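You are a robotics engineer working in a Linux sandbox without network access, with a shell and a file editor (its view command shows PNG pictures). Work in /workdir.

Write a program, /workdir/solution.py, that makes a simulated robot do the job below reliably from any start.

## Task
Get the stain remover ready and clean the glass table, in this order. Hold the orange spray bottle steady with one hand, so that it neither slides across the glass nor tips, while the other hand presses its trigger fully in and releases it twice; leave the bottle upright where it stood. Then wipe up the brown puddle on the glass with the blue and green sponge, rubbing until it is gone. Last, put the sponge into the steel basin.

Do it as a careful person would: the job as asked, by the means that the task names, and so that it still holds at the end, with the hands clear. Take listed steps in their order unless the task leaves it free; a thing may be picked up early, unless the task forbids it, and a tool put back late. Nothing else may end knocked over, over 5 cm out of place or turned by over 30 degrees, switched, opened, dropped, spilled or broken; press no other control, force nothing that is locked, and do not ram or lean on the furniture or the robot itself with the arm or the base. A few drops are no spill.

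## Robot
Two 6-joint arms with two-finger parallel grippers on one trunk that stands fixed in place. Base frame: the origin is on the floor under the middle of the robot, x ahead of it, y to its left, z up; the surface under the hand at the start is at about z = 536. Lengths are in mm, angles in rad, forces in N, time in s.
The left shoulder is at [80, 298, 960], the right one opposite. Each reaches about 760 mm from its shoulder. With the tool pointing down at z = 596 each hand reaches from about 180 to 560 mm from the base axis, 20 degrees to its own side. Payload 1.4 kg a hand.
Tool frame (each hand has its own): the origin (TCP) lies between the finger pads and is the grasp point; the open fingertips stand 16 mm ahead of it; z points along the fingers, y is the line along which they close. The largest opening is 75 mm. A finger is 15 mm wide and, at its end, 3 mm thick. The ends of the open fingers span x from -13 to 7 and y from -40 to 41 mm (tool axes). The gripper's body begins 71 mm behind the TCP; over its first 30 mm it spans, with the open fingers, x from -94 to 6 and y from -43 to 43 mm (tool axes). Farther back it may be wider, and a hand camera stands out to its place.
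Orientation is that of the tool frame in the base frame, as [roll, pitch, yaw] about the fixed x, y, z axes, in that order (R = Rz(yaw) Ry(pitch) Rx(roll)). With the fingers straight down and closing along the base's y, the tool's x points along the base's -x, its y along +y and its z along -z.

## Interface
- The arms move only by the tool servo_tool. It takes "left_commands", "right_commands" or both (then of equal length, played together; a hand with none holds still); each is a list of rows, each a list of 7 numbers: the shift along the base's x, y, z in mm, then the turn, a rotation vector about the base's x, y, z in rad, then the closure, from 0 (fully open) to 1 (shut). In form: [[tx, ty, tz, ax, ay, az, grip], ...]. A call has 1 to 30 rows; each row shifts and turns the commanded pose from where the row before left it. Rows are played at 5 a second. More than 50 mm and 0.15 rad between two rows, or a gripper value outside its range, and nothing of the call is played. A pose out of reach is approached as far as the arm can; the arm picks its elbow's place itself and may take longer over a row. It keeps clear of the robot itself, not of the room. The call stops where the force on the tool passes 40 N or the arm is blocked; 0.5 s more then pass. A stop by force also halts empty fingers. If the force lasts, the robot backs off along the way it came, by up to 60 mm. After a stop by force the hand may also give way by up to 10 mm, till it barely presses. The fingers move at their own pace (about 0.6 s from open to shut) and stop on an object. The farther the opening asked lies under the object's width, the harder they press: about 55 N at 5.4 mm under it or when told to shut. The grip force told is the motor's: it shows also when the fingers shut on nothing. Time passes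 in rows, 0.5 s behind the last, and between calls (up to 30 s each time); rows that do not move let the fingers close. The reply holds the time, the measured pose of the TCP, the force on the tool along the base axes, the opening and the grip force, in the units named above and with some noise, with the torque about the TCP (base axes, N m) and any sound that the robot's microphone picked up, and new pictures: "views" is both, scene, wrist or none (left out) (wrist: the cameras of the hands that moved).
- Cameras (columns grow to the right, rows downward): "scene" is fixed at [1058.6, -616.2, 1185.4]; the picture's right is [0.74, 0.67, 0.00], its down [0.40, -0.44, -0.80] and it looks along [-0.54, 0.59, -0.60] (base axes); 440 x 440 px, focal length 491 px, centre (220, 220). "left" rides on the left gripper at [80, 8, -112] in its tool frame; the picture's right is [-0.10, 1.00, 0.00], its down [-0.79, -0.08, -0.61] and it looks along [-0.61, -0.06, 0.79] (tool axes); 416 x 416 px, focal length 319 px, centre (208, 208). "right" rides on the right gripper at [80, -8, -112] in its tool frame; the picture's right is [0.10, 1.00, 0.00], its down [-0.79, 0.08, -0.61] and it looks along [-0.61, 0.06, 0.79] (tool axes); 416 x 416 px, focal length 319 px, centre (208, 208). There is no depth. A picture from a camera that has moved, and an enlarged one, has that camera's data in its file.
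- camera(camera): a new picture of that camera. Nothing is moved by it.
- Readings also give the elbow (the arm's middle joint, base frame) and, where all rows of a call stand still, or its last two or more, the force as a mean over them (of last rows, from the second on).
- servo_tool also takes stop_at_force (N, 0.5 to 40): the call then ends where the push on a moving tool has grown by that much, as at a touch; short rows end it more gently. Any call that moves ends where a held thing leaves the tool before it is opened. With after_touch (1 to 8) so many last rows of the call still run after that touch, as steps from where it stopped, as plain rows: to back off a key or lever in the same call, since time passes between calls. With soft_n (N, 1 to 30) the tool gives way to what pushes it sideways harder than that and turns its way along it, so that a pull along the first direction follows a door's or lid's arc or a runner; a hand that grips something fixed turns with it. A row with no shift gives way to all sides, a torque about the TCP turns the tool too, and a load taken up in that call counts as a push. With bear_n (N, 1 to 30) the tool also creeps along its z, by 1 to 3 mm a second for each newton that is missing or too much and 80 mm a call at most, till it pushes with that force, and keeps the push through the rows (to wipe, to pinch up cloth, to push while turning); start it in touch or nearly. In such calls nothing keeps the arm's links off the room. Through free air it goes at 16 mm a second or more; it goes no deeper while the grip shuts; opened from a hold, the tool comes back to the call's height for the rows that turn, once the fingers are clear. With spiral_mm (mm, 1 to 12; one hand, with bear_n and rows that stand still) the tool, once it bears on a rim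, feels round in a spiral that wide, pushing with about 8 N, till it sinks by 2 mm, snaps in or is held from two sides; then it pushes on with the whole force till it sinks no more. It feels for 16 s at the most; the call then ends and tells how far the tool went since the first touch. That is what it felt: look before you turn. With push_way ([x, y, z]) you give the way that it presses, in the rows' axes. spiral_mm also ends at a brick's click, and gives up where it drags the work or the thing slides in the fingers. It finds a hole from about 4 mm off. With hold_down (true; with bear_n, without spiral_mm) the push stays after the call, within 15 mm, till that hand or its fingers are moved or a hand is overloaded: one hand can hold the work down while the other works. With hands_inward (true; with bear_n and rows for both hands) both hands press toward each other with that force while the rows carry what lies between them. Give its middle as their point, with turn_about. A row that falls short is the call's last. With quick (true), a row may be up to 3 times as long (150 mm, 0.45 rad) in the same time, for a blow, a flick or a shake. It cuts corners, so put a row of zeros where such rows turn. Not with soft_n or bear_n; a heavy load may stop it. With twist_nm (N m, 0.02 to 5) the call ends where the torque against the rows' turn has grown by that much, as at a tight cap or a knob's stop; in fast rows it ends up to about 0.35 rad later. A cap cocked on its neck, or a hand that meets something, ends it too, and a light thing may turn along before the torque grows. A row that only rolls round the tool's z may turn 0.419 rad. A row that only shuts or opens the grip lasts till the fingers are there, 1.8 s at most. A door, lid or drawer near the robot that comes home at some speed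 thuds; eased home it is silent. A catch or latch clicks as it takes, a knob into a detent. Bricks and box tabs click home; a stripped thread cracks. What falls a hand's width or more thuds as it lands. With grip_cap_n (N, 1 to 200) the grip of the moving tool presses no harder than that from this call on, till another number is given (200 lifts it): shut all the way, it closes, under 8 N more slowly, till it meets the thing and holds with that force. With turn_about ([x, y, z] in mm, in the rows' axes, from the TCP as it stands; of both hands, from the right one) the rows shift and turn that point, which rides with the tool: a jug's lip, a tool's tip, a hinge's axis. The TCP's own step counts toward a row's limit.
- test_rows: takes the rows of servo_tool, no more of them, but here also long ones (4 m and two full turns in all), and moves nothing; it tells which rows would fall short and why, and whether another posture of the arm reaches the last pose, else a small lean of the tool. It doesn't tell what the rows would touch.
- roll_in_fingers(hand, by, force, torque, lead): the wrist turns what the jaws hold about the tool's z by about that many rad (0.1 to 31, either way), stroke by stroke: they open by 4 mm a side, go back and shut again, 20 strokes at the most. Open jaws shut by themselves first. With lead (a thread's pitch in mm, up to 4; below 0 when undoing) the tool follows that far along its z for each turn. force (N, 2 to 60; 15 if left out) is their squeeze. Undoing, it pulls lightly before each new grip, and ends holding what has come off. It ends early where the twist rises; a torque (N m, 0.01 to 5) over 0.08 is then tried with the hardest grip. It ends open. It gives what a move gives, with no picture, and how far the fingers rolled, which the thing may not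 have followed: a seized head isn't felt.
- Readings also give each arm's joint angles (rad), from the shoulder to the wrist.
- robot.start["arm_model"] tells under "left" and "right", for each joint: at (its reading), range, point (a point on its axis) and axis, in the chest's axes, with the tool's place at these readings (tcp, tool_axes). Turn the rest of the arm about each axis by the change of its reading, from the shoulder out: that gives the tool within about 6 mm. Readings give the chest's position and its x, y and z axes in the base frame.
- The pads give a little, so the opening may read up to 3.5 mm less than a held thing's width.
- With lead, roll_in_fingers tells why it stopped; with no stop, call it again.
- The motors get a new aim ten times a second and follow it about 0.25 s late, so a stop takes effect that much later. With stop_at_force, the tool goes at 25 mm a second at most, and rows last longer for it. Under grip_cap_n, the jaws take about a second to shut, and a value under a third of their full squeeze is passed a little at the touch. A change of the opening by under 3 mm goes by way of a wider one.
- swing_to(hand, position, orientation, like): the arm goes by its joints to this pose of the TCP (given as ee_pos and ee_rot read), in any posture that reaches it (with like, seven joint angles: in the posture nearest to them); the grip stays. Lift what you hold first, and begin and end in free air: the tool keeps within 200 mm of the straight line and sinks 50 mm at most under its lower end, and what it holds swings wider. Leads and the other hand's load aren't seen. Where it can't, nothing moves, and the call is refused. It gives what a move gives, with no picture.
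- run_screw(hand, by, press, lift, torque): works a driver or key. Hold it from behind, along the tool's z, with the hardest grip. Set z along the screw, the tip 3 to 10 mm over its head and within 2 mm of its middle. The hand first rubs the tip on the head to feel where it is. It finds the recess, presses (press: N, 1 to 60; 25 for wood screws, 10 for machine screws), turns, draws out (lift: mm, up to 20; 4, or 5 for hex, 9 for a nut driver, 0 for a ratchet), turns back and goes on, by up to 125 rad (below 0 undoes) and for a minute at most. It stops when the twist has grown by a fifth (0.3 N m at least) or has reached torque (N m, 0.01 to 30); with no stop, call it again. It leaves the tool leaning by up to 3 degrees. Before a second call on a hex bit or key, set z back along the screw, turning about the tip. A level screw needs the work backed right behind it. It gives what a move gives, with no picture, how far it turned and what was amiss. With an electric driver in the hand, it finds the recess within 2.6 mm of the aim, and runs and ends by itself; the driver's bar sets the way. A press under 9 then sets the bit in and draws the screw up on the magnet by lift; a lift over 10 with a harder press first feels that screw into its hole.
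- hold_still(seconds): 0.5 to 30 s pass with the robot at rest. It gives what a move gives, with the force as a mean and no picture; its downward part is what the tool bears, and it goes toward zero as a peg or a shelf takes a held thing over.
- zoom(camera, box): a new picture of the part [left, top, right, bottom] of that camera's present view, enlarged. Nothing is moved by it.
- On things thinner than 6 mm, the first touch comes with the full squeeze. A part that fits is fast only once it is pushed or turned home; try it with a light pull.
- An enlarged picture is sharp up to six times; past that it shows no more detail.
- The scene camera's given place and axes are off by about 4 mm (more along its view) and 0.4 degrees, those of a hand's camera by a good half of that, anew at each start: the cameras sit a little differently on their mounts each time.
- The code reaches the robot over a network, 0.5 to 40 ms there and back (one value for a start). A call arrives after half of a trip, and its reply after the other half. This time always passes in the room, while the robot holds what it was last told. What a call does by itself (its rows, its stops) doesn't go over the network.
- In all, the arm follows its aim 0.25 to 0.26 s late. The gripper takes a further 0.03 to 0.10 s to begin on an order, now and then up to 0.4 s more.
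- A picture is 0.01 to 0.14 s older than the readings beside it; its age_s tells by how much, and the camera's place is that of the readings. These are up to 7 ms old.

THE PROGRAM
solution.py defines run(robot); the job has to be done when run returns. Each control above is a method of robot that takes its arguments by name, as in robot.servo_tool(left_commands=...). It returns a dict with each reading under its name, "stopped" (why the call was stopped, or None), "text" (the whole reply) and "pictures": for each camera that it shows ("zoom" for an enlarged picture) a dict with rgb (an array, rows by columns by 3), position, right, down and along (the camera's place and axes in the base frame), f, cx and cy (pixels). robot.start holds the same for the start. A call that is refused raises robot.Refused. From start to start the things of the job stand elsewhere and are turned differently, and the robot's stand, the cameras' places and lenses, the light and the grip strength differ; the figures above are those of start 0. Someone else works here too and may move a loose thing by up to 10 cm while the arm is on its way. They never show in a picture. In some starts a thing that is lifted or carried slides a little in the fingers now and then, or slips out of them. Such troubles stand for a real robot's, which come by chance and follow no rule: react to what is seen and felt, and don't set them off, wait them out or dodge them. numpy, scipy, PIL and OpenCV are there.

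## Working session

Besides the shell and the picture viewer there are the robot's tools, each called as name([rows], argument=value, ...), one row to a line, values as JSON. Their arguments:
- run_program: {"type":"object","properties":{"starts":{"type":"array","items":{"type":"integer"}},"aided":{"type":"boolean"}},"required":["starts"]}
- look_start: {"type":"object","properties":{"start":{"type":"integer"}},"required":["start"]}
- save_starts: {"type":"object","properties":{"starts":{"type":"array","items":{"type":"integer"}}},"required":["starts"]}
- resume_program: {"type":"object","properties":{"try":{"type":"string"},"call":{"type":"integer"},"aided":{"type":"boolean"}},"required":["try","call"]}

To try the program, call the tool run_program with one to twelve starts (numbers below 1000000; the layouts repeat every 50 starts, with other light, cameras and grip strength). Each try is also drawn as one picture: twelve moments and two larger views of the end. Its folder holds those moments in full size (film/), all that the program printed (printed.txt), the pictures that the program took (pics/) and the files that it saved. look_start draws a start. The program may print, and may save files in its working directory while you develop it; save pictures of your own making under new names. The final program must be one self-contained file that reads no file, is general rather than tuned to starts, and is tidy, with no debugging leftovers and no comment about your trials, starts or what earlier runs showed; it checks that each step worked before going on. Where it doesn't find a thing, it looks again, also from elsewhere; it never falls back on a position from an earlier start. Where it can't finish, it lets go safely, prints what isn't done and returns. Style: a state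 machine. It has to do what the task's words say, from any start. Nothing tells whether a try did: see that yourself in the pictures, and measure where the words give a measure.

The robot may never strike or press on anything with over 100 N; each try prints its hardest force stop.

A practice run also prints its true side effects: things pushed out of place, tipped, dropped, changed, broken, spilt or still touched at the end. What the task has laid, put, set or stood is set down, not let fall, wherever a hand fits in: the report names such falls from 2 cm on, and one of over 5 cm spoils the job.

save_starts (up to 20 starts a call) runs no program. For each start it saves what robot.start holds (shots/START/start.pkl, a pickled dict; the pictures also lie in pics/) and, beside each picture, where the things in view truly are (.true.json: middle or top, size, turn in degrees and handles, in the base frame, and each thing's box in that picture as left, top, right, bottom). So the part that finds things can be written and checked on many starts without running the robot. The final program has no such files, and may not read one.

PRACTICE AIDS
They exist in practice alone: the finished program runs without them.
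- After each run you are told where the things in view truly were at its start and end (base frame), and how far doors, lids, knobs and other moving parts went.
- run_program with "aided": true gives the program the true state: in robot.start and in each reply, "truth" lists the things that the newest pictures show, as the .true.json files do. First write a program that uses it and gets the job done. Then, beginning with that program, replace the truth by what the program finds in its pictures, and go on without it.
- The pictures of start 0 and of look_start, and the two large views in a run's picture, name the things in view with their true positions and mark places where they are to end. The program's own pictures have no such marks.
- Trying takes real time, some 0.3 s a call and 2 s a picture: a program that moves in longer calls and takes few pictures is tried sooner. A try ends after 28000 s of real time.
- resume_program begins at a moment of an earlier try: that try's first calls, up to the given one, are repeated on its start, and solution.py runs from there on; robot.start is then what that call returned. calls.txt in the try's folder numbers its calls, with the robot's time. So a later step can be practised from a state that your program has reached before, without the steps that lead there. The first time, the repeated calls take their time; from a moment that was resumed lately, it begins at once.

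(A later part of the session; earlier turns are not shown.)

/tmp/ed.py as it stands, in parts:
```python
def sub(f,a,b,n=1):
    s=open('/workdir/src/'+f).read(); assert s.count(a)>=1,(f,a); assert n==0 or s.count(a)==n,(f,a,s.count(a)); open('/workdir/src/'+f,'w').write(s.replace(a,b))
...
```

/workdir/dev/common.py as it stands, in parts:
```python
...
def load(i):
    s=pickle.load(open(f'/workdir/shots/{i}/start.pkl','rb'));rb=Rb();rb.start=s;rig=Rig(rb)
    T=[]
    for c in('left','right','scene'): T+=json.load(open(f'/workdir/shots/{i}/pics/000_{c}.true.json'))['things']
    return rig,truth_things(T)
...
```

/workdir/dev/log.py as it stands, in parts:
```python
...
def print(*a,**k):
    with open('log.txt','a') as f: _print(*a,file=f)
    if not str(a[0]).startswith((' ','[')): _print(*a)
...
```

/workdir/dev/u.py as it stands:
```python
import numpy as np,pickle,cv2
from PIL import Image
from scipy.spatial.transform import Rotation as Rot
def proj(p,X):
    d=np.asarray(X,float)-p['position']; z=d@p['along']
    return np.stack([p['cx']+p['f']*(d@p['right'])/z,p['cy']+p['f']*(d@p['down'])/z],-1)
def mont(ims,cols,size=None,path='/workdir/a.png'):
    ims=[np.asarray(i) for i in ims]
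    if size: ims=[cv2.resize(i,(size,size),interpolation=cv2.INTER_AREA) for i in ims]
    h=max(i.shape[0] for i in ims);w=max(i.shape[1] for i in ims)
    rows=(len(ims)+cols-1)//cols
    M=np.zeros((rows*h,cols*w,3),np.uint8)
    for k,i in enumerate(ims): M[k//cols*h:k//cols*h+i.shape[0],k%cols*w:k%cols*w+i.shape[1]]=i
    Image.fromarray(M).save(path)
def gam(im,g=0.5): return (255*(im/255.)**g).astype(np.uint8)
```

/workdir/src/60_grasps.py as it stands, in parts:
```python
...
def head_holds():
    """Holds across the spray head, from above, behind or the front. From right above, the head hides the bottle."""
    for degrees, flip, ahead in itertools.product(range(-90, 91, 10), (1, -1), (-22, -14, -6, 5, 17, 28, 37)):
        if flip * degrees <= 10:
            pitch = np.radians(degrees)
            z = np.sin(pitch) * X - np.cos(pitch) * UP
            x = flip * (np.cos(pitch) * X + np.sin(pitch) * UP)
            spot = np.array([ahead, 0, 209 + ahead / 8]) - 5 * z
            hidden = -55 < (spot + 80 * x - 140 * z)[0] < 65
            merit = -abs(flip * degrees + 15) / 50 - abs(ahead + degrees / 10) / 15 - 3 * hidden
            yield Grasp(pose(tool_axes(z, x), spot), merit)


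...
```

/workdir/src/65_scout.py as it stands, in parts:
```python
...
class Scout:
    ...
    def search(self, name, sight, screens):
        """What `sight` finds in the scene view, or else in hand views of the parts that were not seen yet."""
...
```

```bash
cd /workdir; cat runs/077_start527/log.txt | cut -c1-260 | grep -v -E 'fit (orange|blue)|\] rim' | sed -n 1,75p
```

```text
[0] t=0 survey
[12] t=7 aim
     [17] see right orange [0.87, 0.88] c0.91 d[15.4  9.7 -1.8] r[ 0.3 -1.8  1.2] rel[ 53.  -23.4 261.9] sh[0. 0. 0.] tw[0. 0. 0.]
     [22] see left orange [0.83, 0.83] c0.89 d[15.3 -2.8  5.2] r[-0.4 -0.8 -0.9] rel[-141.5  -12.4  205.3] sh[0. 0. 0.] tw[0. 0. 0.]
[22] t=31 take_hold
    holder left 75.2 0.1
Setback while taking hold of the bottle: the hands have to change roles
[31] t=46 survey
[37] t=46 aim
     [43] see left orange [0.88, 0.88] c0.83 d[-3.5  3.   1.8] r[-0.1 -0.2  0.2] rel[-21.8 -53.  309.6] sh[-16.6   1.4  -3.4] tw[0.4 0.8 0.9]
     [48] see right orange [0.8, 0.8] c0.86 d[-0.  -2.1  2.1] r[-1.4  0.8 -0.4] rel[ 21.6  -6.8 367.9] sh[-13.1  -9.1   2.2] tw[-0.3  1.8 -1.2]
[48] t=69 take_hold
     home right [ 37.9   0.  218.5] z [-0.17, -0.0, -0.98]  room0.59 gap24
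     [51] see right orange [0.94, 0.94] c0.89 d[ 5.5 -0.6  1.8] r[ 0.1 -0.7 -0.9] rel[ 44.9  -3.5 269.7] sh[-16.  -12.2  -0.3] tw[ 1.1  1.  -0.8]
     [53] see right orange [0.92] c0.89 d[-0.8  0.5 -0.9] r[-0.1  0.2 -0.1] rel[ 45.5  -0.7 258.5] sh[-16.  -12.2  -0.3] tw[ 1.1  1.  -0.8]
     [56] see right orange [0.93] c0.87 d[-0.7  0.7 -0.8] r[0.1 0.1 0.4] rel[ 39.3   0.2 220.4] sh[-16.  -12.2  -0.3] tw[ 1.1  1.  -0.8]
     [58] see right orange [0.92] c0.88 d[-3.6 -0.1 -1.2] r[-0.2  0.6  0.1] rel[ 39.6   2.2 219.6] sh[-16.  -12.2  -0.3] tw[ 1.1  1.  -0.8]
     [60] see right orange [0.93] c0.88 d[2.5 0.  0.3] r[ 0.2 -0.2 -0. ] rel[ 37.5  -1.4 218.2] sh[-16.  -12.2  -0.3] tw[ 1.1  1.  -0.8]
     miss [ 0.4 -1.4  0.4] [-0.2  0.2  0.1]
    holder right 24.0 54.1
[63] t=89 reach_trigger
     [64] see left orange [0.89, 0.89] c0.81 d[-0.  -0.1 -2.4] r[ 0.2 -0.1 -0.1] rel[-21.3 -53.1 312.4] sh[-12.4  -1.6  -4.9] tw[0.5 1.1 0.7]
Setback while reaching for the trigger: the left arm has no free route
[76] t=117 survey
[82] t=117 aim
     [88] see left orange [0.88, 0.88] c0.83 d[-0.2  0.3  2.4] r[-0.4 -0.  -0.3] rel[-23.3 -55.3 311.4] sh[-12.1  -1.   -2.4] tw[0.3 1.2 0.9]
     [93] see right orange [0.74, 0.75] c0.70 d[-3.4 -0.9  1.6] r[-0.3  0.3 -0.3] rel[ 26.4  -0.9 370.6] sh[-18.5 -12.7   0.4] tw[ 1.1  1.1 -0.2]
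[93] t=140 take_hold
     home right [ 37.9   0.  218.5] z [-0.17, -0.0, -0.98]  room0.58 gap27
     [96] see right orange [0.91, 0.91] c0.88 d[ 5.2 -0.8  0.5] r[ 0.3 -0.6 -0.6] rel[ 44.5  -2.9 272.8] sh[-16.  -12.8  -1.2] tw[1.3 0.8 0.1]
     [98] see right orange [0.92] c0.89 d[-1.   1.2 -0.6] r[-0.   0.1 -0. ] rel[ 45.    0.5 258.3] sh[-16.  -12.8  -1.2] tw[1.3 0.8 0.1]
     [100] see right orange [0.92] c0.87 d[-1.   0.2 -0.8] r[-0.   0.1  0.3] rel[ 38.7   0.5 219.1] sh[-16.  -12.8  -1.2] tw[1.3 0.8 0.1]
     miss [-0.8  0.5 -0.7] [ 0.1 -0.1 -0.3]
    holder right 23.5 54.1
[103] t=153 reach_trigger
     [104] see left orange [0.87, 0.85] c0.79 d[ 1.2 -0.1 -3.3] r[ 0.2 -0.1 -0.2] rel[-23.9 -56.2 314.6] sh[-11.8  -2.6  -4.7] tw[0.6 1.2 1.2]
Setback while reaching for the trigger: the left arm has no free route
[116] t=180 survey
[122] t=180 aim
     [128] see left orange [0.82, 0.82] c0.84 d[-1.1 -1.5  4.5] r[ 0.1  2.1 -0. ] rel[  6.2 -49.7 210.6] sh[-12.6  -2.1  -1.2] tw[0.4 1.3 1.4]
     [133] see right orange [0.75, 0.76] c0.72 d[-4.2  7.3  2.4] r[ 1.9  0.  -0.3] rel[ -2.2   5.5 325.7] sh[-18.4 -13.1  -0.3] tw[1.1 1.3 0.4]
[133] t=221 take_hold
     home right [-14.9   0.  212.2] z [0.17, 0.0, -0.98]  room0.81 gap4
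     [136] see right orange [0.86, 0.85] c0.79 d[-0.3 -1.6  2.9] r[ 0.9  0.5 -0.1] rel[-28.4   0.2 262.5] sh[-14.3 -14.7  -2.7] tw[-0.8  1.2  0.7]
     [138] see right orange [0.83] c0.77 d[ 0.8 -0.2 -0.4] r[-0.2 -0.2  0.1] rel[-22.1  -0.8 252.2] sh[-14.3 -14.7  -2.7] tw[-0.8  1.2  0.7]
     [141] see right orange [0.9] c0.84 d[-1.4  0.7 -1.2] r[-0.6 -0.3  0. ] rel[-12.6  -0.1 213.5] sh[-14.3 -14.7  -2.7] tw[-0.8  1.2  0.7]
     [144] see right orange [0.9] c0.84 d[-0.8  1.5 -0.4] r[-0.1  0.   0.2] rel[-12.8   0.6 212.7] sh[-14.3 -14.7  -2.7] tw[-0.8  1.2  0.7]
     miss [ 2.1 -0.6 -0.2] [ 0.2 -0.  -0.3]
    holder right 23.7 53.7
[147] t=237 reach_trigger
     [148] see left orange [0.81, 0.81] c0.84 d[1.5 1.2 1.4] r[ 0.9 -2.2 -0. ] rel[  6.3 -49.4 210.1] sh[-13.8  -0.5  -7.2] tw[ 0.2 -0.8  1.4]
     [152] see left orange [0.84, 0.83] c0.81 d[2.5 1.1 0.9] r[-0.1  0.4  0.3] rel[ 14.5 -40.9 200.6] sh[-13.   -0.8  -6.4] tw[-0.6  1.5  1.4]
     home left [ 16.2  -0.5 161.9] z [-0.0, 0.67, -0.74] (+1, 48,  0, 10) m 6.4 room0.09 gap10
     [156] see left orange [0.82, 0.83] c0.84 d[ 0.1 -0.4 -0.7] r[-0.6 -0.1 -0. ] rel[ 16.5 -37.6 201.4] sh[-15.9  -1.8  -7.6] tw[-0.5  1.1  1.1]
     [159] see left orange [0.87] c0.81 d[-1.5 -0.2  0.6] r[0.2 0.7 0. ] rel[ 14.8 -27.  189.7] sh[-15.9  -1.8  -7.6] tw[-0.5  1.1  1.1]
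     [164] see left orange [0.88] c0.81 d[ 0.2 -0.9 -0.2] r[-0.5  0.6 -0.1] rel[ 16.4 -15.6 179.8] sh[-15.9  -1.8  -7.6] tw[-0.5  1.1  1.1]
     [167] see left orange [0.84] c0.70 d[0.9 0.3 0.5] r[ 0.   0.3 -0. ] rel[ 15.9  -1.3 160.3] sh[-15.9  -1.8  -7.6] tw[-0.5  1.1  1.1]
     [172] see left orange [0.88] c0.76 d[-1.4  1.4 -2.2] r[0.2 0.1 0.1] rel[ 17.4  -0.4 162.8] sh[-15.9  -1.8  -7.6] tw[-0.5  1.1  1.1]
     miss [ 0.5  1.3 -0.6] [ 0.  -0.1 -0.3]
[172] t=254 pump
     trigger 53.4 27.2 64.4 53.8 None None
     trigger 74.7 0.0 64.4 53.8 None None
     [176] see left orange [0.88] c0.76 d[ 0.4 -1.5  1.1] r[-0.2 -0.  -0.3] rel[ 16.4  -1.6 160.4] sh[-15.9  -1.8  -7.6] tw[-0.5  1.1  1.1]
     [178] see left orange [0.85] c0.72 d[1.  0.5 0.7] r[ 0.1  0.  -0. ] rel[ 17.   -1.4 160.5] sh[-15.9  -1.8  -7.6] tw[-0.5  1.1  1.1]
     [181] see left orange [0.85] c0.73 d[0.1 0.1 0.2] r[-0.1  0.1  0.2] rel[ 15.8  -0.8 162.3] sh[-15.9  -1.8  -7.6] tw[-0.5  1.1  1.1]
[181] t=263 pump
     trigger 53.3 26.6 64.4 53.8 None None
     trigger 75.1 0.1 64.4 53.8 None None
[184] t=269 release
     [191] see right orange [0.87, 0.87] c0.80 d[-0.5  0.4  1.1] r[ 0.1  0.1 -0.8] rel[-23.    4.9 266.4] sh[-12.6 -15.   -3.6] tw[-0.9  1.2  0.5]
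[194] t=285 find_puddle
    stains 6956 [395.2  79.7 536. ]
[196] t=285 pick
     [202] see left blue-green [0.97, 0.97] c0.95 d[-6.7 -1.3 -5.6] r[-1.2  2.  -0.8] rel[-46.8   8.6 154.2] sh[-15.9  -1.8  -7.6] tw[-0.5  1.1  1.1]
     home left [-4.  0. 21.] z [0.0, 0.0, -1.0]  room0.33 gap461
```

```bash
cd /workdir; for s in 524 724 722; do echo == $s; cat runs/077_start$s/log.txt | cut -c1-220 | grep -v -E 'fit (orange|blue)|\] rim' | sed -n 1,24p; done
```

```text
== 524
[0] t=0 survey
[12] t=6 aim
     [18] see left orange [0.16, 0.79] c0.68 d[-25.2 -26.7  14.2] r[-0.8 -2.8 -3.1] rel[ 48.9  37.6 111.3] sh[0. 0. 0.] tw[0. 0. 0.]
     [23] see right orange [0.02, 0.76] c0.73 d[-29.3 -17.9 -10.8] r[-0.9  5.1  3.4] rel[-40.9 -10.9 317.5] sh[0. 0. 0.] tw[0. 0. 0.]
[23] t=46 take_hold
     home right [ 17.    0.  216.1] z [0.0, 0.0, -1.0]  room0.61 gap1
     [26] see right orange [0.55, 0.55] c0.39 d[-0.2 -4.2 14.9] r[ 0.3  0.4 -0. ] rel[ 22.2   0.5 256.5] sh[12.4 13.9 12.4] tw[ 0.9 -5.1 -3.4]
    holder right 75.0 0.1
Setback while taking hold of the bottle: the right hand does not see the orange thing where it was
[38] t=71 survey
[44] t=71 aim
     [49] see right orange [0.82, 0.82] c0.71 d[  2.  -12.3  10.7] r[-3.6 -0.5 -1.9] rel[ 59.1  83.9 116.4] sh[12.4 13.9 12.4] tw[ 0.9 -5.1 -3.4]
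     [54] see left orange [0.77, 0.76] c0.85 d[  4.1 -15.8 -10.8] r[-2.3  1.9 -0.2] rel[113.7   2.2 298.1] sh[ 20.8  24.9 -11.5] tw[0.8 2.8 3.1]
[54] t=92 take_hold
     home left [ 19.5   0.  215.5] z [-0.5, -0.0, -0.87]  room0.29 gap50
     [57] see left orange [0.94, 0.95] c0.92 d[ 4.2  4.1 11.2] r[-1.3 -2.4  0.9] rel[ 42.    0.9 250.8] sh[11.5 34.8  3.4] tw[3.  0.8 3.3]
     [60] see left orange [0.96] c0.93 d[-0.7 -0.4  0.7] r[ 0.2 -0.3 -0.4] rel[ 41.2  -1.8 247.9] sh[11.5 34.8  3.4] tw[3.  0.8 3.3]
     [63] see left orange [0.95] c0.92 d[-3.7 -0.2  0.1] r[0.3 0.1 0. ] rel[ 20.2  -3.5 215.8] sh[11.5 34.8  3.4] tw[3.  0.8 3.3]
     [66] see left orange [0.94] c0.93 d[1.7 1.4 0.5] r[-0.1  0.1 -0.1] rel[ 18.8   0.8 215.3] sh[11.5 34.8  3.4] tw[3.  0.8 3.3]
     miss [-0.6 -0.8  0.5] [-0.   0.   0.3]
    holder left 24.0 47.5
[69] t=110 reach_trigger
     [70] see right orange [0.82, 0.82] c0.71 d[-0.2  0.5 -0.4] r[0.  0.  0.2] rel[ 59.8  83.5 116.4] sh[ 8.5 25.4  5.5] tw[ 4.5 -4.4 -1.7]
     [74] see right orange [0.9, 0.9] c0.83 d[ 4.7  5.8 -3.4] r[-0.6 -0.3  0.5] rel[ 34.7  50.1 164.5] sh[ 8.9 25.3  5.9] tw[ 4.5 -4.4 -1.9]
== 724
[0] t=0 survey
[12] t=6 aim
     [17] see left orange [0.73, 0.91] c0.87 d[  2.7 -11.7  -0.7] r[-1.6  1.1 -1.8] rel[ -9.4  60.5 208.8] sh[0. 0. 0.] tw[0. 0. 0.]
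     [22] see right orange [0.88, 0.5] c0.85 d[-4.2 -8.1 -1.8] r[-1.8  5.5  1.8] rel[ -2.8  11.2 332.8] sh[0. 0. 0.] tw[0. 0. 0.]
[22] t=47 take_hold
     home right [ 17.    0.  216.1] z [0.0, 0.0, -1.0]  room0.57 gap2
     [25] see right orange [0.44, 0.44] c0.39 d[-0.7  1.1  1.4] r[1.1 0.2 1.1] rel[ 17.9   0.1 268.3] sh[-13.5   2.5   1.6] tw[ 1.8 -5.5 -1.8]
    holder right 74.9 0.1
Setback while taking hold of the bottle: the right hand does not see the orange thing where it was
[37] t=80 survey
[43] t=80 aim
     [49] see right orange [0.79, 0.79] c0.68 d[ 4.5 -2.7 -0.7] r[-2.8 -0.3 -0.8] rel[ 56.   78.6 118.8] sh[-13.5   2.5   1.6] tw[ 1.8 -5.5 -1.8]
     [55] see left orange [0.82, 0.82] c0.84 d[ 12.4 -12.2   0.6] r[-1.5 -2.5 -0.1] rel[122.1   4.5 290.1] sh[-3.4  8.2 -0.9] tw[ 1.6 -1.1  1.8]
[55] t=101 take_hold
     home left [ 30.5   0.  216.8] z [-0.5, -0.0, -0.87]  room0.43 gap48
     [58] see left orange [0.93, 0.93] c0.91 d[ 6.4  4.5 10.8] r[-1.6 -2.3 -1. ] rel[ 52.4   4.4 254.7] sh[-10.1  16.7   2.9] tw[3.1 1.3 1.9]
     [60] see left orange [0.94] c0.91 d[0.6 1.2 0.9] r[ 0.1 -0.2  0.1] rel[ 49.7   1.6 250. ] sh[-10.1  16.7   2.9] tw[3.1 1.3 1.9]
     [63] see left orange [0.91] c0.92 d[-3.9 -0.3  0.6] r[ 0.6  0.  -0.1] rel[ 30.8  -3.9 216.2] sh[-10.1  16.7   2.9] tw[3.1 1.3 1.9]
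     [67] see left orange [0.95] c0.92 d[0.2 0.5 0.2] r[-0.2  0.  -0.2] rel[ 29.8   0.  218.4] sh[-10.1  16.7   2.9] tw[3.1 1.3 1.9]
     miss [-1.4 -0.  -1. ] [ 0.1 -0.1  0. ]
    holder left 23.6 48.6
[70] t=120 reach_trigger
     [71] see right orange [0.81, 0.81] c0.68 d[-0.1  0.4  0.3] r[-0.   0.1 -0.1] rel[ 55.8  78.6 118.1] sh[-18.7   5.6   4.8] tw[ 4.6 -5.2 -1.1]
   ! text 72 test_rows right hand would fall short: row 3 (row 3: the arm would meet the other arm; short by 4.0 mm and 0.0 rad; no clear posture reaches the last pose from here)
== 722
[0] t=0 survey
[12] t=5 aim
     [17] see right orange [0.8, 0.8] c0.70 d[-23.4  -0.6  19.7] r[ 5.5 -2.5 -1. ] rel[ 54.3 -87.3 108.8] sh[0. 0. 0.] tw[0. 0. 0.]
     [22] see left orange [0.82, 0.81] c0.82 d[ -7.6 -10.5   3.1] r[ 1.  -0.1  0.9] rel[123.9 -29.6 265.6] sh[0. 0. 0.] tw[0. 0. 0.]
[22] t=38 take_hold
    holder left 75.3 0.0
Setback while taking hold of the bottle: the hands have to change roles
[31] t=56 survey
[37] t=56 aim
     [43] see left orange [0.81, 0.81] c0.62 d[ 1.7 -0.9 -4.1] r[-0.3  1.   0.3] rel[  20.3 -127.8  134.5] sh[ 6.4 14.  -1.3] tw[-1.   0.1 -0.9]
     [48] see right orange [0.86, 0.87] c0.87 d[ 10.1 -13.1 -13.3] r[-3.3 -0.4 -1.2] rel[118.1  -5.7 269.6] sh[ 21.4  -5.4 -16. ] tw[-5.5  2.5  1. ]
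[48] t=75 take_hold
     home right [ 20.2   0.  215. ] z [-0.64, -0.0, -0.77]  room0.33 gap59
     [51] see right orange [0.91, 0.92] c0.88 d[-0.6  1.9  6.3] r[0.9 0.9 0.1] rel[ 57.9  -0.6 250.4] sh[14.  -0.7 -7.4] tw[-2.3  2.8  2.3]
     [55] see right orange [0.94] c0.90 d[-1.5 -2.  -2.4] r[-0.2  0.3 -0.1] rel[ 44.7  -0.7 246.8] sh[14.  -0.7 -7.4] tw[-2.3  2.8  2.3]
     [57] see right orange [0.89] c0.87 d[-2.4  2.2  1.3] r[-0.4  0.4 -0.2] rel[ 21.1   2.9 212.8] sh[14.  -0.7 -7.4] tw[-2.3  2.8  2.3]
     [63] see right orange [0.9] c0.88 d[ 0.3  0.5 -0.3] r[ 0.  -0.1  0.3] rel[ 21.1  -0.5 213.1] sh[14.  -0.7 -7.4] tw[-2.3  2.8  2.3]
     miss [1.9 0.5 0.8] [-0.   0.  -0.4]
    holder right 23.5 51.8
[66] t=95 reach_trigger
     [67] see left orange [0.8, 0.8] c0.61 d[-0.4 -0.4 -0.4] r[ 0.1  0.2 -0.1] rel[  21.3 -128.6  133.5] sh[ 5.3 15.6  0.9] tw[-0.6 -0.9 -1.3]
     [71] see left orange [0.94, 0.95] c0.92 d[-2.4  1.9 -1.9] r[-0.2 -1.1 -0.7] rel[ 31.9 -48.5 157.4] sh[ 5.7 15.9  0.7] tw[-0.7 -1.1 -1.2]
     home left [ 12.6  -2.5 146.4] z [-0.46, 0.87, -0.14] (-1,  8, 28,-10) m 6.2 room0.05 gap12
     [75] see left orange [0.96, 0.96] c0.92 d[-0.5 -1.7  1. ] r[-0.4 -0.4  0.3] rel[ 37.1 -50.  153.7] sh[ 8.2 13.2  3.7] tw[-0.5 -0.1 -0.5]
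```

```bash
cd /workdir/dev; cat > thold.py <<'E'
from common import *
import glob,re
np.set_printoptions(precision=1)
out=[]
for d in sorted(glob.glob('/workdir/runs/0[67]*_start*')):
    if not glob.glob(d+'/log.txt'): continue
    L=open(d+'/log.txt').read().split('\n')
    for i,l in enumerate(L):
        if 'take_hold' in l and L[i+1].startswith('     home'):
            ns=[]
            for m in L[i+2:]:
                if '] see ' not in m:
                    if m.startswith('   !'): continue
                    break
                ns.append(int(re.search(r'\[(\d+)\]',m)[1]))
            try: P=[pickle.load(open(f'{d}/see_{n:03d}.pkl','rb')) for n in ns]
            except FileNotFoundError: continue
            if not P: continue
            t=np.linalg.inv(P[0]['guess'])@P[0]['tool'];spot=np.array(re.search(r'\[(.*?)\]',L[i+1])[1].split(),float)
            z=np.array(eval(re.search(r'z (\[.*?\])',L[i+1])[1]));x=np.cross((0,1,0),z);x*=np.sign(x@t[:3,0])
            out.append(((spot+80*x-140*z)[0],spot[0],z[0],min(p['score'] for p in P),P[0]['score'],d[14:]))
for o in sorted(out):
    if -130<o[0]<110: print('%6.0f %6.1f %5.2f  min %.2f first %.2f %s'%o)
print(len(out),sum(o[3]<.75 for o in out))
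E
python3 thold.py
```

```text
  -125   14.5  0.50  min 0.89 first 0.89 064_start217
  -125   14.5  0.50  min 0.91 first 0.91 066_start267
  -120    3.3  0.34  min 0.86 first 0.86 066_start107
  -120    3.3  0.34  min 0.88 first 0.88 068_start407
   -98    4.1  0.17  min 0.48 first 0.48 066_start267
   -98    4.1  0.17  min 0.85 first 0.85 062_start276
   -98    4.1  0.17  min 0.85 first 0.85 070_start526
   -98    4.1  0.17  min 0.92 first 0.92 077_start721
   -75    5.0  0.00  min 0.83 first 0.83 068_start421
   -75    5.0  0.00  min 0.83 first 0.84 070_start521
   -75    5.0  0.00  min 0.85 first 0.85 067_start221
   -75    5.0  0.00  min 0.85 first 0.85 064_start221
   -75    5.0  0.00  min 0.85 first 0.85 075_start521
   -75    5.0  0.00  min 0.86 first 0.86 062_start221
   -75    5.0  0.00  min 0.86 first 0.86 062_start171
   -75    5.0  0.00  min 0.88 first 0.88 068_start171
   -63   17.0  0.00  min 0.07 first 0.83 066_start267
   -63   17.0  0.00  min 0.44 first 0.44 077_start724
   -63   17.0  0.00  min 0.55 first 0.55 077_start524
   -63   17.0  0.00  min 0.57 first 0.59 070_start524
   -63   17.0  0.00  min 0.61 first 0.61 075_start524
   -49    5.9 -0.17  min 0.65 first 0.65 064_start177
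   -37   17.9 -0.17  min 0.53 first 0.53 063_start224
   -37   17.9 -0.17  min 0.54 first 0.57 062_start224
   -17   37.9 -0.17  min 0.91 first 0.91 077_start527
   -17   37.9 -0.17  min 0.92 first 0.94 077_start527
    40  -14.9  0.17  min 0.83 first 0.86 077_start527
    66  -14.0  0.00  min 0.71 first 0.72 075_start577
    66  -14.0  0.00  min 0.77 first 0.82 077_start727
    66  -14.0  0.00  min 0.80 first 0.80 065_start127
    66  -14.0  0.00  min 0.81 first 0.82 067_start327
    66  -14.0  0.00  min 0.82 first 0.82 065_start177
    66  -14.0  0.00  min 0.82 first 0.82 064_start177
    85    5.0  0.00  min 0.84 first 0.86 064_start115
    85    5.0  0.00  min 0.88 first 0.88 069_start418
    97   -5.1 -0.17  min 0.87 first 0.89 069_start415
122 10
```

```bash
cd /workdir; PYTHONPATH=/tmp python3 - <<'E'
from ed import sub
sub('60_grasps.py','hidden = -55 <','hidden = -70 <')
E
cp -r src /tmp/src_078; ./build.sh src/[0-9]* dev/log.py; grep -h -A4 'home.*gap[0-9][0-9][0-9]' runs/077*/log.txt | grep -E 'miss|Setb' | head -30
```

```text
     miss [-0.4  0.4  0.1] [-0.3 -0.1  0.3]
     miss [-2.  -1.9 -0.3] [ 0.1 -0.5 -0.2]
     miss [-1.2  2.2 -0.4] [-0.  -0.1  0.2]
     miss [-0.8 -0.5  1. ] [-0.5 -0.2 -0.1]
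     miss [-0.4  0.5 -0.3] [0.2 0.5 0.1]
     miss [-1.2 -0.6  1.4] [-0.1  0.1 -0.2]
     miss [ 0.3  0.2 -0.1] [-0.2  0.4  0. ]
     miss [-1.7 -0.2 -0.4] [-0.   0.  -0.2]
     miss [-1.   0.7  0.1] [ 0.2 -0.2 -0.2]
     miss [-3.   1.3  0.7] [ 0.2 -0.2 -0.3]
     miss [ 0.4 -1.1  0.4] [-0.3  0.2 -0. ]
     miss [ 0.3 -2.4  0.2] [ 0.  -0.1 -0. ]
     miss [-1.4 -0.4  0.1] [ 0.4 -0.5 -0. ]
     miss [-0.2  0.2 -1.6] [-0.2 -0.2 -0.3]
     miss [-2.1  1.6 -0.4] [ 0.1 -0.  -0. ]
     miss [-0.5  0.5 -0.7] [ 0.2 -0.1  0.1]
     miss [-2.3 -0.2 -0.3] [ 0.1  0.1 -0.2]
     miss [-1.3  0.2 -0.4] [ 0.2 -0.3  0.4]
     miss [ 0.2  0.4 -1.7] [ 0.1 -0.1 -0.1]
     miss [-1.5  1.4 -0.1] [-0.1  0.1  0.5]
     miss [-1.2 -0.4 -0.2] [-0.   0.2  0.3]
     miss [ 0.9 -0.5 -0.8] [-0.   0.1 -0.2]
     miss [0.1 1.  0.2] [-0.2 -0.2 -0.2]
```

run_program(starts=[824,817,801,802,803,804,805,807,808,809,810,813])

```text
start 824: the program ran to its end; ended at 244 s after 160 calls; force stops 0; side effects: none; picture: runs/078_start824/film.png
truly, at the start (base frame, mm): small spray bottle middle [449.0, -118.0, 648.0], turned -81.0 degrees; small spray bottle trigger middle [444.0, -88.0, 716.0], turned to -0.0 degrees (shut 0.0, open 20.0); sponge middle [540.0, 151.0, 552.0]; steel basin middle [659.0, -270.0, 575.0], turned -125.0 degrees
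truly, at the end (base frame, mm): small spray bottle middle [448.0, -115.0, 648.0], turned -81.0 degrees; small spray bottle trigger middle [443.0, -84.0, 716.0], turned to -0.0 degrees (shut 0.0, open 20.0); sponge middle [654.0, -281.0, 556.0]; steel basin middle [659.0, -270.0, 575.0], turned -125.0 degrees
truly, parts that move: small spray bottle trigger turns from 0 (shut) to 20 (open) degrees: -0 at the start, -0 to 20 on the way, -0 at the end
The job is done.

start 817: the program ran to its end; ended at 244 s after 173 calls; force stops 0; side effects: none; picture: runs/078_start817/film.png
truly, at the start (base frame, mm): small spray bottle middle [541.0, 5.0, 648.0], turned -124.0 degrees; small spray bottle trigger middle [559.0, 30.0, 716.0], turned to -0.0 degrees (shut 0.0, open 20.0); sponge middle [508.0, 403.0, 552.0]; steel basin middle [632.0, -209.0, 575.0], turned -54.0 degrees
truly, at the end (base frame, mm): small spray bottle middle [540.0, 5.0, 648.0], turned -124.0 degrees; small spray bottle trigger middle [558.0, 31.0, 716.0], turned to -0.0 degrees (shut 0.0, open 20.0); sponge middle [620.0, -206.0, 556.0]; steel basin middle [632.0, -209.0, 575.0], turned -54.0 degrees
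truly, parts that move: small spray bottle trigger turns from 0 (shut) to 20 (open) degrees: -0 at the start, -0 to 20 on the way, -0 at the end
The job is done.

start 801: the program ran to its end; ended at 247 s after 158 calls; force stops 0; side effects: none; picture: runs/078_start801/film.png
truly, at the start (base frame, mm): small spray bottle middle [434.0, -18.0, 648.0], turned 135.0 degrees; small spray bottle trigger middle [456.0, -40.0, 716.0], turned to -0.0 degrees (shut 0.0, open 20.0); sponge middle [524.0, 149.0, 552.0]; steel basin middle [487.0, -317.0, 575.0], turned -162.0 degrees
truly, at the end (base frame, mm): small spray bottle middle [430.0, -18.0, 648.0], turned 136.0 degrees; small spray bottle trigger middle [452.0, -39.0, 716.0], turned to -0.0 degrees (shut 0.0, open 20.0); sponge middle [484.0, -308.0, 556.0]; steel basin middle [487.0, -317.0, 575.0], turned -162.0 degrees
truly, parts that move: small spray bottle trigger turns from 0 (shut) to 20 (open) degrees: -0 at the start, -0 to 20 on the way, -0 at the end
The job is done.

start 802: the program ran to its end; ended at 243 s after 156 calls; force stops 0; side effects: none; picture: runs/078_start802/film.png
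truly, at the start (base frame, mm): small spray bottle middle [602.0, 59.0, 648.0], turned 176.0 degrees; small spray bottle trigger middle [633.0, 57.0, 716.0], turned to -0.0 degrees (shut 0.0, open 20.0); sponge middle [578.0, 272.0, 552.0]; steel basin middle [570.0, -215.0, 575.0], turned 32.0 degrees
truly, at the end (base frame, mm): small spray bottle middle [602.0, 60.0, 648.0], turned 176.0 degrees; small spray bottle trigger middle [633.0, 58.0, 716.0], turned to -0.0 degrees (shut 0.0, open 20.0); sponge middle [562.0, -210.0, 556.0]; steel basin middle [570.0, -215.0, 575.0], turned 32.0 degrees
truly, parts that move: small spray bottle trigger turns from 0 (shut) to 20 (open) degrees: -0 at the start, -0 to 20 on the way, -0 at the end
The job is done.

start 803: the program ran to its end; ended at 260 s after 168 calls; force stops 0; side effects: none; picture: runs/078_start803/film.png
truly, at the start (base frame, mm): small spray bottle middle [479.0, -30.0, 648.0], turned 169.0 degrees; small spray bottle trigger middle [509.0, -36.0, 716.0], turned to -0.0 degrees (shut 0.0, open 20.0); sponge middle [553.0, 191.0, 552.0]; steel basin middle [530.0, -336.0, 575.0], turned -67.0 degrees
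truly, at the end (base frame, mm): small spray bottle middle [480.0, -31.0, 648.0], turned 170.0 degrees; small spray bottle trigger middle [510.0, -37.0, 716.0], turned to -0.0 degrees (shut 0.0, open 20.0); sponge middle [522.0, -317.0, 556.0]; steel basin middle [530.0, -336.0, 575.0], turned -67.0 degrees
truly, parts that move: small spray bottle trigger turns from 0 (shut) to 20 (open) degrees: -0 at the start, -0 to 20 on the way, -0 at the end
The job is done.

start 804: the program ran to its end; ended at 263 s after 174 calls; force stops 0; side effects: none; picture: runs/078_start804/film.png
truly, at the start (base frame, mm): small spray bottle middle [534.0, -51.0, 648.0], turned 15.0 degrees; small spray bottle trigger middle [505.0, -59.0, 716.0], turned to -0.0 degrees (shut 0.0, open 20.0); sponge middle [492.0, 289.0, 552.0]; steel basin middle [508.0, -353.0, 575.0], turned -135.0 degrees
truly, at the end (base frame, mm): small spray bottle middle [535.0, -51.0, 648.0], turned 15.0 degrees; small spray bottle trigger middle [505.0, -58.0, 716.0], turned to -0.0 degrees (shut 0.0, open 20.0); sponge middle [512.0, -357.0, 556.0]; steel basin middle [508.0, -353.0, 575.0], turned -135.0 degrees
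truly, parts that move: small spray bottle trigger turns from 0 (shut) to 20 (open) degrees: -0 at the start, -0 to 20 on the way, -0 at the end
The job is done.

start 805: the program ran to its end; ended at 249 s after 165 calls; force stops 0; side effects: none; picture: runs/078_start805/film.png
truly, at the start (base frame, mm): small spray bottle middle [508.0, -33.0, 648.0], turned -51.0 degrees; small spray bottle trigger middle [489.0, -9.0, 716.0], turned to -0.0 degrees (shut 0.0, open 20.0); sponge middle [537.0, 186.0, 552.0]; steel basin middle [678.0, -243.0, 575.0], turned 69.0 degrees
truly, at the end (base frame, mm): small spray bottle middle [476.0, 0.0, 648.0], turned -26.0 degrees; small spray bottle trigger middle [449.0, 14.0, 716.0], turned to -0.0 degrees (shut 0.0, open 20.0); sponge middle [665.0, -232.0, 556.0]; steel basin middle [678.0, -243.0, 575.0], turned 69.0 degrees
truly, parts that move: small spray bottle trigger turns from 0 (shut) to 20 (open) degrees: -0 at the start, -0 to 20 on the way, -0 at the end
The job is done.

start 807: the program ran to its end; ended at 257 s after 184 calls; force stops 0; side effects: none; picture: runs/078_start807/film.png
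truly, at the start (base frame, mm): small spray bottle middle [518.0, -47.0, 648.0], turned -125.0 degrees; small spray bottle trigger middle [536.0, -22.0, 716.0], turned to -0.0 degrees (shut 0.0, open 20.0); sponge middle [531.0, 223.0, 552.0]; steel basin middle [658.0, -276.0, 575.0], turned 48.0 degrees
truly, at the end (base frame, mm): small spray bottle middle [517.0, -46.0, 648.0], turned -126.0 degrees; small spray bottle trigger middle [535.0, -21.0, 716.0], turned to -0.0 degrees (shut 0.0, open 20.0); sponge middle [635.0, -272.0, 556.0]; steel basin middle [658.0, -276.0, 575.0], turned 48.0 degrees
truly, parts that move: small spray bottle trigger turns from 0 (shut) to 20 (open) degrees: -0 at the start, -0 to 20 on the way, -0 at the end
The job is done.

start 808: the program ran to its end; ended at 241 s after 154 calls; force stops 0; side effects: none; picture: runs/078_start808/film.png
truly, at the start (base frame, mm): small spray bottle middle [587.0, 7.0, 648.0], turned -170.0 degrees; small spray bottle trigger middle [617.0, 12.0, 716.0], turned to -0.0 degrees (shut 0.0, open 20.0); sponge middle [344.0, 296.0, 552.0]; steel basin middle [503.0, -291.0, 575.0], turned -65.0 degrees
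truly, at the end (base frame, mm): small spray bottle middle [586.0, 8.0, 648.0], turned -171.0 degrees; small spray bottle trigger middle [616.0, 13.0, 716.0], turned to -0.0 degrees (shut 0.0, open 20.0); sponge middle [500.0, -284.0, 556.0]; steel basin middle [503.0, -291.0, 575.0], turned -65.0 degrees
truly, parts that move: small spray bottle trigger turns from 0 (shut) to 20 (open) degrees: -0 at the start, -0 to 20 on the way, -0 at the end
The job is done.

start 809: the program ran to its end; ended at 267 s after 185 calls; force stops 0; side effects: none; picture: runs/078_start809/film.png
truly, at the start (base frame, mm): small spray bottle middle [597.0, 39.0, 648.0], turned 55.0 degrees; small spray bottle trigger middle [579.0, 14.0, 716.0], turned to -0.0 degrees (shut 0.0, open 20.0); sponge middle [482.0, 255.0, 552.0]; steel basin middle [467.0, -302.0, 575.0], turned -13.0 degrees
truly, at the end (base frame, mm): small spray bottle middle [599.0, 41.0, 648.0], turned 53.0 degrees; small spray bottle trigger middle [581.0, 17.0, 716.0], turned to -0.0 degrees (shut 0.0, open 20.0); sponge middle [474.0, -312.0, 556.0]; steel basin middle [467.0, -302.0, 575.0], turned -13.0 degrees
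truly, parts that move: small spray bottle trigger turns from 0 (shut) to 20 (open) degrees: -0 at the start, -0 to 20 on the way, -0 at the end
The job is done.

start 810: the program ran to its end; ended at 272 s after 195 calls; force stops 0; side effects: none; picture: runs/078_start810/film.png
truly, at the start (base frame, mm): small spray bottle middle [459.0, 33.0, 648.0], turned -138.0 degrees; small spray bottle trigger middle [482.0, 53.0, 716.0], turned to -0.0 degrees (shut 0.0, open 20.0); sponge middle [560.0, 197.0, 552.0]; steel basin middle [619.0, -243.0, 575.0], turned 119.0 degrees
truly, at the end (base frame, mm): small spray bottle middle [458.0, 32.0, 648.0], turned -137.0 degrees; small spray bottle trigger middle [481.0, 53.0, 716.0], turned to -0.0 degrees (shut 0.0, open 20.0); sponge middle [599.0, -235.0, 556.0]; steel basin middle [619.0, -243.0, 575.0], turned 119.0 degrees
truly, parts that move: small spray bottle trigger turns from 0 (shut) to 20 (open) degrees: -0 at the start, -0 to 20 on the way, -0 at the end
The job is done.

start 813: the program ran to its end; ended at 248 s after 170 calls; force stops 0; side effects: none; picture: runs/078_start813/film.png
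truly, at the start (base frame, mm): small spray bottle middle [525.0, -83.0, 648.0], turned -33.0 degrees; small spray bottle trigger middle [499.0, -66.0, 716.0], turned to -0.0 degrees (shut 0.0, open 20.0); sponge middle [530.0, 329.0, 552.0]; steel basin middle [675.0, -295.0, 575.0], turned 59.0 degrees
truly, at the end (base frame, mm): small spray bottle middle [526.0, -85.0, 648.0], turned -35.0 degrees; small spray bottle trigger middle [501.0, -67.0, 716.0], turned to -0.0 degrees (shut 0.0, open 20.0); sponge middle [664.0, -286.0, 556.0]; steel basin middle [675.0, -295.0, 575.0], turned 59.0 degrees
truly, parts that move: small spray bottle trigger turns from 0 (shut) to 20 (open) degrees: -0 at the start, -0 to 20 on the way, -0 at the end
The job is done.
```

```bash
cd /workdir; cat runs/078_start805/log.txt | cut -c1-220 | sed -n 1,50p; cat runs/078_start805/printed.txt | tail -5
```

```text
[0] t=0 survey
     [8] fit orange 224 scene [496.4 -38.3] 0.87
     [9] rim [ 662. -244.] 0.83
     [10] rim [ 662. -242.] 0.82
     [12] fit blue-green 32 scene [521.8 189. ] 0.98
     [12] fit blue-green 62 scene [537.5 188.6] 0.59
[12] t=6 aim
     [16] fit orange 224 scene [496.4 -38.3] 0.87
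     [17] see left orange [0.92, 0.91] c0.86 d[  5.4 -10.4  -2.3] r[-5.   0.3  1. ] rel[ 27.5  76.  206.1] sh[0. 0. 0.] tw[0. 0. 0.]
     [21] fit orange 224 scene [496.4 -38.3] 0.87
     [22] see right orange [0.11, 0.9] c0.89 d[22.5 13.8  6.8] r[ 0.9 -2.7  1.5] rel[104.6  20.8 280.9] sh[0. 0. 0.] tw[0. 0. 0.]
[22] t=33 take_hold
     home right [  7.5   0.  214. ] z [-0.5, -0.0, -0.87]  room0.25 gap29
     [25] see right orange [0.94, 0.94] c0.91 d[ 0.5 -1.3  3.1] r[ 0.2 -0.1 -0.9] rel[ 36.7   2.4 253.8] sh[-14.7  -9.6  -3.7] tw[-0.9  2.7 -1.5]
     [28] see right orange [0.91] c0.92 d[0.1 0.4 0.4] r[-0.1  0.  -0. ] rel[ 26.5   1.6 246.7] sh[-14.7  -9.6  -3.7] tw[-0.9  2.7 -1.5]
     [34] see right orange [0.92] c0.91 d[-0.7  1.3 -0.2] r[-0.2  0.1 -0. ] rel[  5.7  -0.3 216.3] sh[-14.7  -9.6  -3.7] tw[-0.9  2.7 -1.5]
     [36] see right orange [0.92] c0.91 d[-0.7  1.2 -0.5] r[-0.1 -0.1  0.1] rel[  5.9  -0.2 214.3] sh[-14.7  -9.6  -3.7] tw[-0.9  2.7 -1.5]
     miss [-1.6  0.2  0.5] [0.1 0.  0.1]
   ! text 39 servo_tool right hand out of reach, approached as far as the arm can: row 3 (row 3: the arm would meet the other arm; short by 25.0 mm and 0.052 rad)
    holder right 24.0 51.1
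[39] t=51 reach_trigger
     [40] see left orange [0.91, 0.91] c0.86 d[ 0.5 -0.3 -0. ] r[-0.3  0.3 -0.2] rel[ 27.2  77.1 205.5] sh[-6.1  6.8 -0.3] tw[ 5.  -0.3 -1. ]
     [44] see left orange [0.9, 0.9] c0.83 d[ 0.5  3.6 -1.4] r[-0.  -0.3  0.5] rel[ 19.1  51.5 189.6] sh[-6.8  6.5 -0.7] tw[ 5.2 -0.6 -0.8]
     home left [ 15.6  -1.2 166.3] z [-0.11, -0.91, -0.41] (+1, 24,  7, 10) m 7.5 room0.16 gap22
     [48] see left orange [0.91, 0.91] c0.85 d[-0.1 -0.4 -0.2] r[-0.  -0.1 -0.2] rel[ 23.8  48.3 184.6] sh[-7.3  3.4  1. ] tw[ 5.3 -0.3 -1.3]
     [50] see left orange [0.89] c0.82 d[ 1.3 -0.6  2.2] r[-0.1 -0.3  0. ] rel[ 21.6  35.3 181.5] sh[-7.3  3.4  1. ] tw[ 5.3 -0.3 -1.3]
     [53] see left orange [0.88] c0.80 d[-0.2 -0.7  0.2] r[-0.1 -0.2 -0.1] rel[ 17.5  19.2 174.6] sh[-7.3  3.4  1. ] tw[ 5.3 -0.3 -1.3]
     [55] see left orange [0.83] c0.73 d[-0.5  1.  -1.8] r[-0.   0.1 -0.2] rel[ 14.5  -0.2 168.7] sh[-7.3  3.4  1. ] tw[ 5.3 -0.3 -1.3]
     [59] see left orange [0.84] c0.73 d[ 0.2 -0.9  1.4] r[ 0.1 -0.2 -0.1] rel[ 17.1  -0.8 166. ] sh[-7.3  3.4  1. ] tw[ 5.3 -0.3 -1.3]
     miss [-0.8 -1.3 -0.4] [-0.   0.1  0.2]
[59] t=63 pump
     trigger 54.3 24.9 64.5 53.9 None None
     trigger 74.9 0.0 64.5 53.9 None None
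     [63] see left orange [0.82] c0.72 d[ 1.1  0.3 -0. ] r[-0.1 -0.2 -0.2] rel[ 16.5  -0.5 167.6] sh[-7.3  3.4  1. ] tw[ 5.3 -0.3 -1.3]
[63] t=69 pump
     trigger 54.8 25.3 64.5 53.9 None None
     trigger 74.8 0.0 64.5 53.9 None None
[67] t=78 release
   ! text 72 servo_tool right hand out of reach, approached as far as the arm can: row 1 (row 1: the arm can't take that pose from this posture; short by 0.0 mm and 0.07 rad)
     [75] see right orange [0.88, 0.58] c0.87 d[-9.1 -4.9  1.5] r[ 1.5 -4.6  1.6] rel[ 38.2  25.3 196.6] sh[-13.9 -11.6  -6.5] tw[-0.7  2.8 -0.7]
[80] t=103 find_puddle
    stains 6956 [392.2 158.4 536. ]
[82] t=103 pick
     [86] fit blue-green 32 scene [521.8 189. ] 0.99
     [87] see left blue-green [0.97, 0.97] c0.95 d[12.1  3.7  2.4] r[ 3.4 -1.6 -0.5] rel[ 50.8   4.3 131.2] sh[-7.3  3.4  1. ] tw[ 5.3 -0.3 -1.3]
     home left [ 4.8  0.  22. ] z [-0.17, 0.0, -0.98]  room0.25 gap441
     [90] see left blue-green [0.98, 0.98] c0.96 d[-0.2 -1.1  1. ] r[ 0.7  0.1 -0.1] rel[17.  -1.1 74.2] sh[-16.5   6.4  -2.8] tw[ 1.8  1.2 -0.9]
     [92] see left blue-green [0.98] c0.97 d[-0.5  0.3 -0.2] r[-0.1 -0.1  0. ] rel[11.  -0.2 56.7] sh[-16.5   6.4  -2.8] tw[ 1.8  1.2 -0.9]
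     [94] see left blue-green [0.98] c0.97 d[-0.8  0.2 -0.7] r[-0.2 -0.4  0.1] rel[ 3.8 -0.9 22.6] sh[-16.5   6.4  -2.8] tw[ 1.8  1.2 -0.9]
     miss [-1.1  0.9 -0.5] [-0.1  0.1 -0. ]
The job is done.
```

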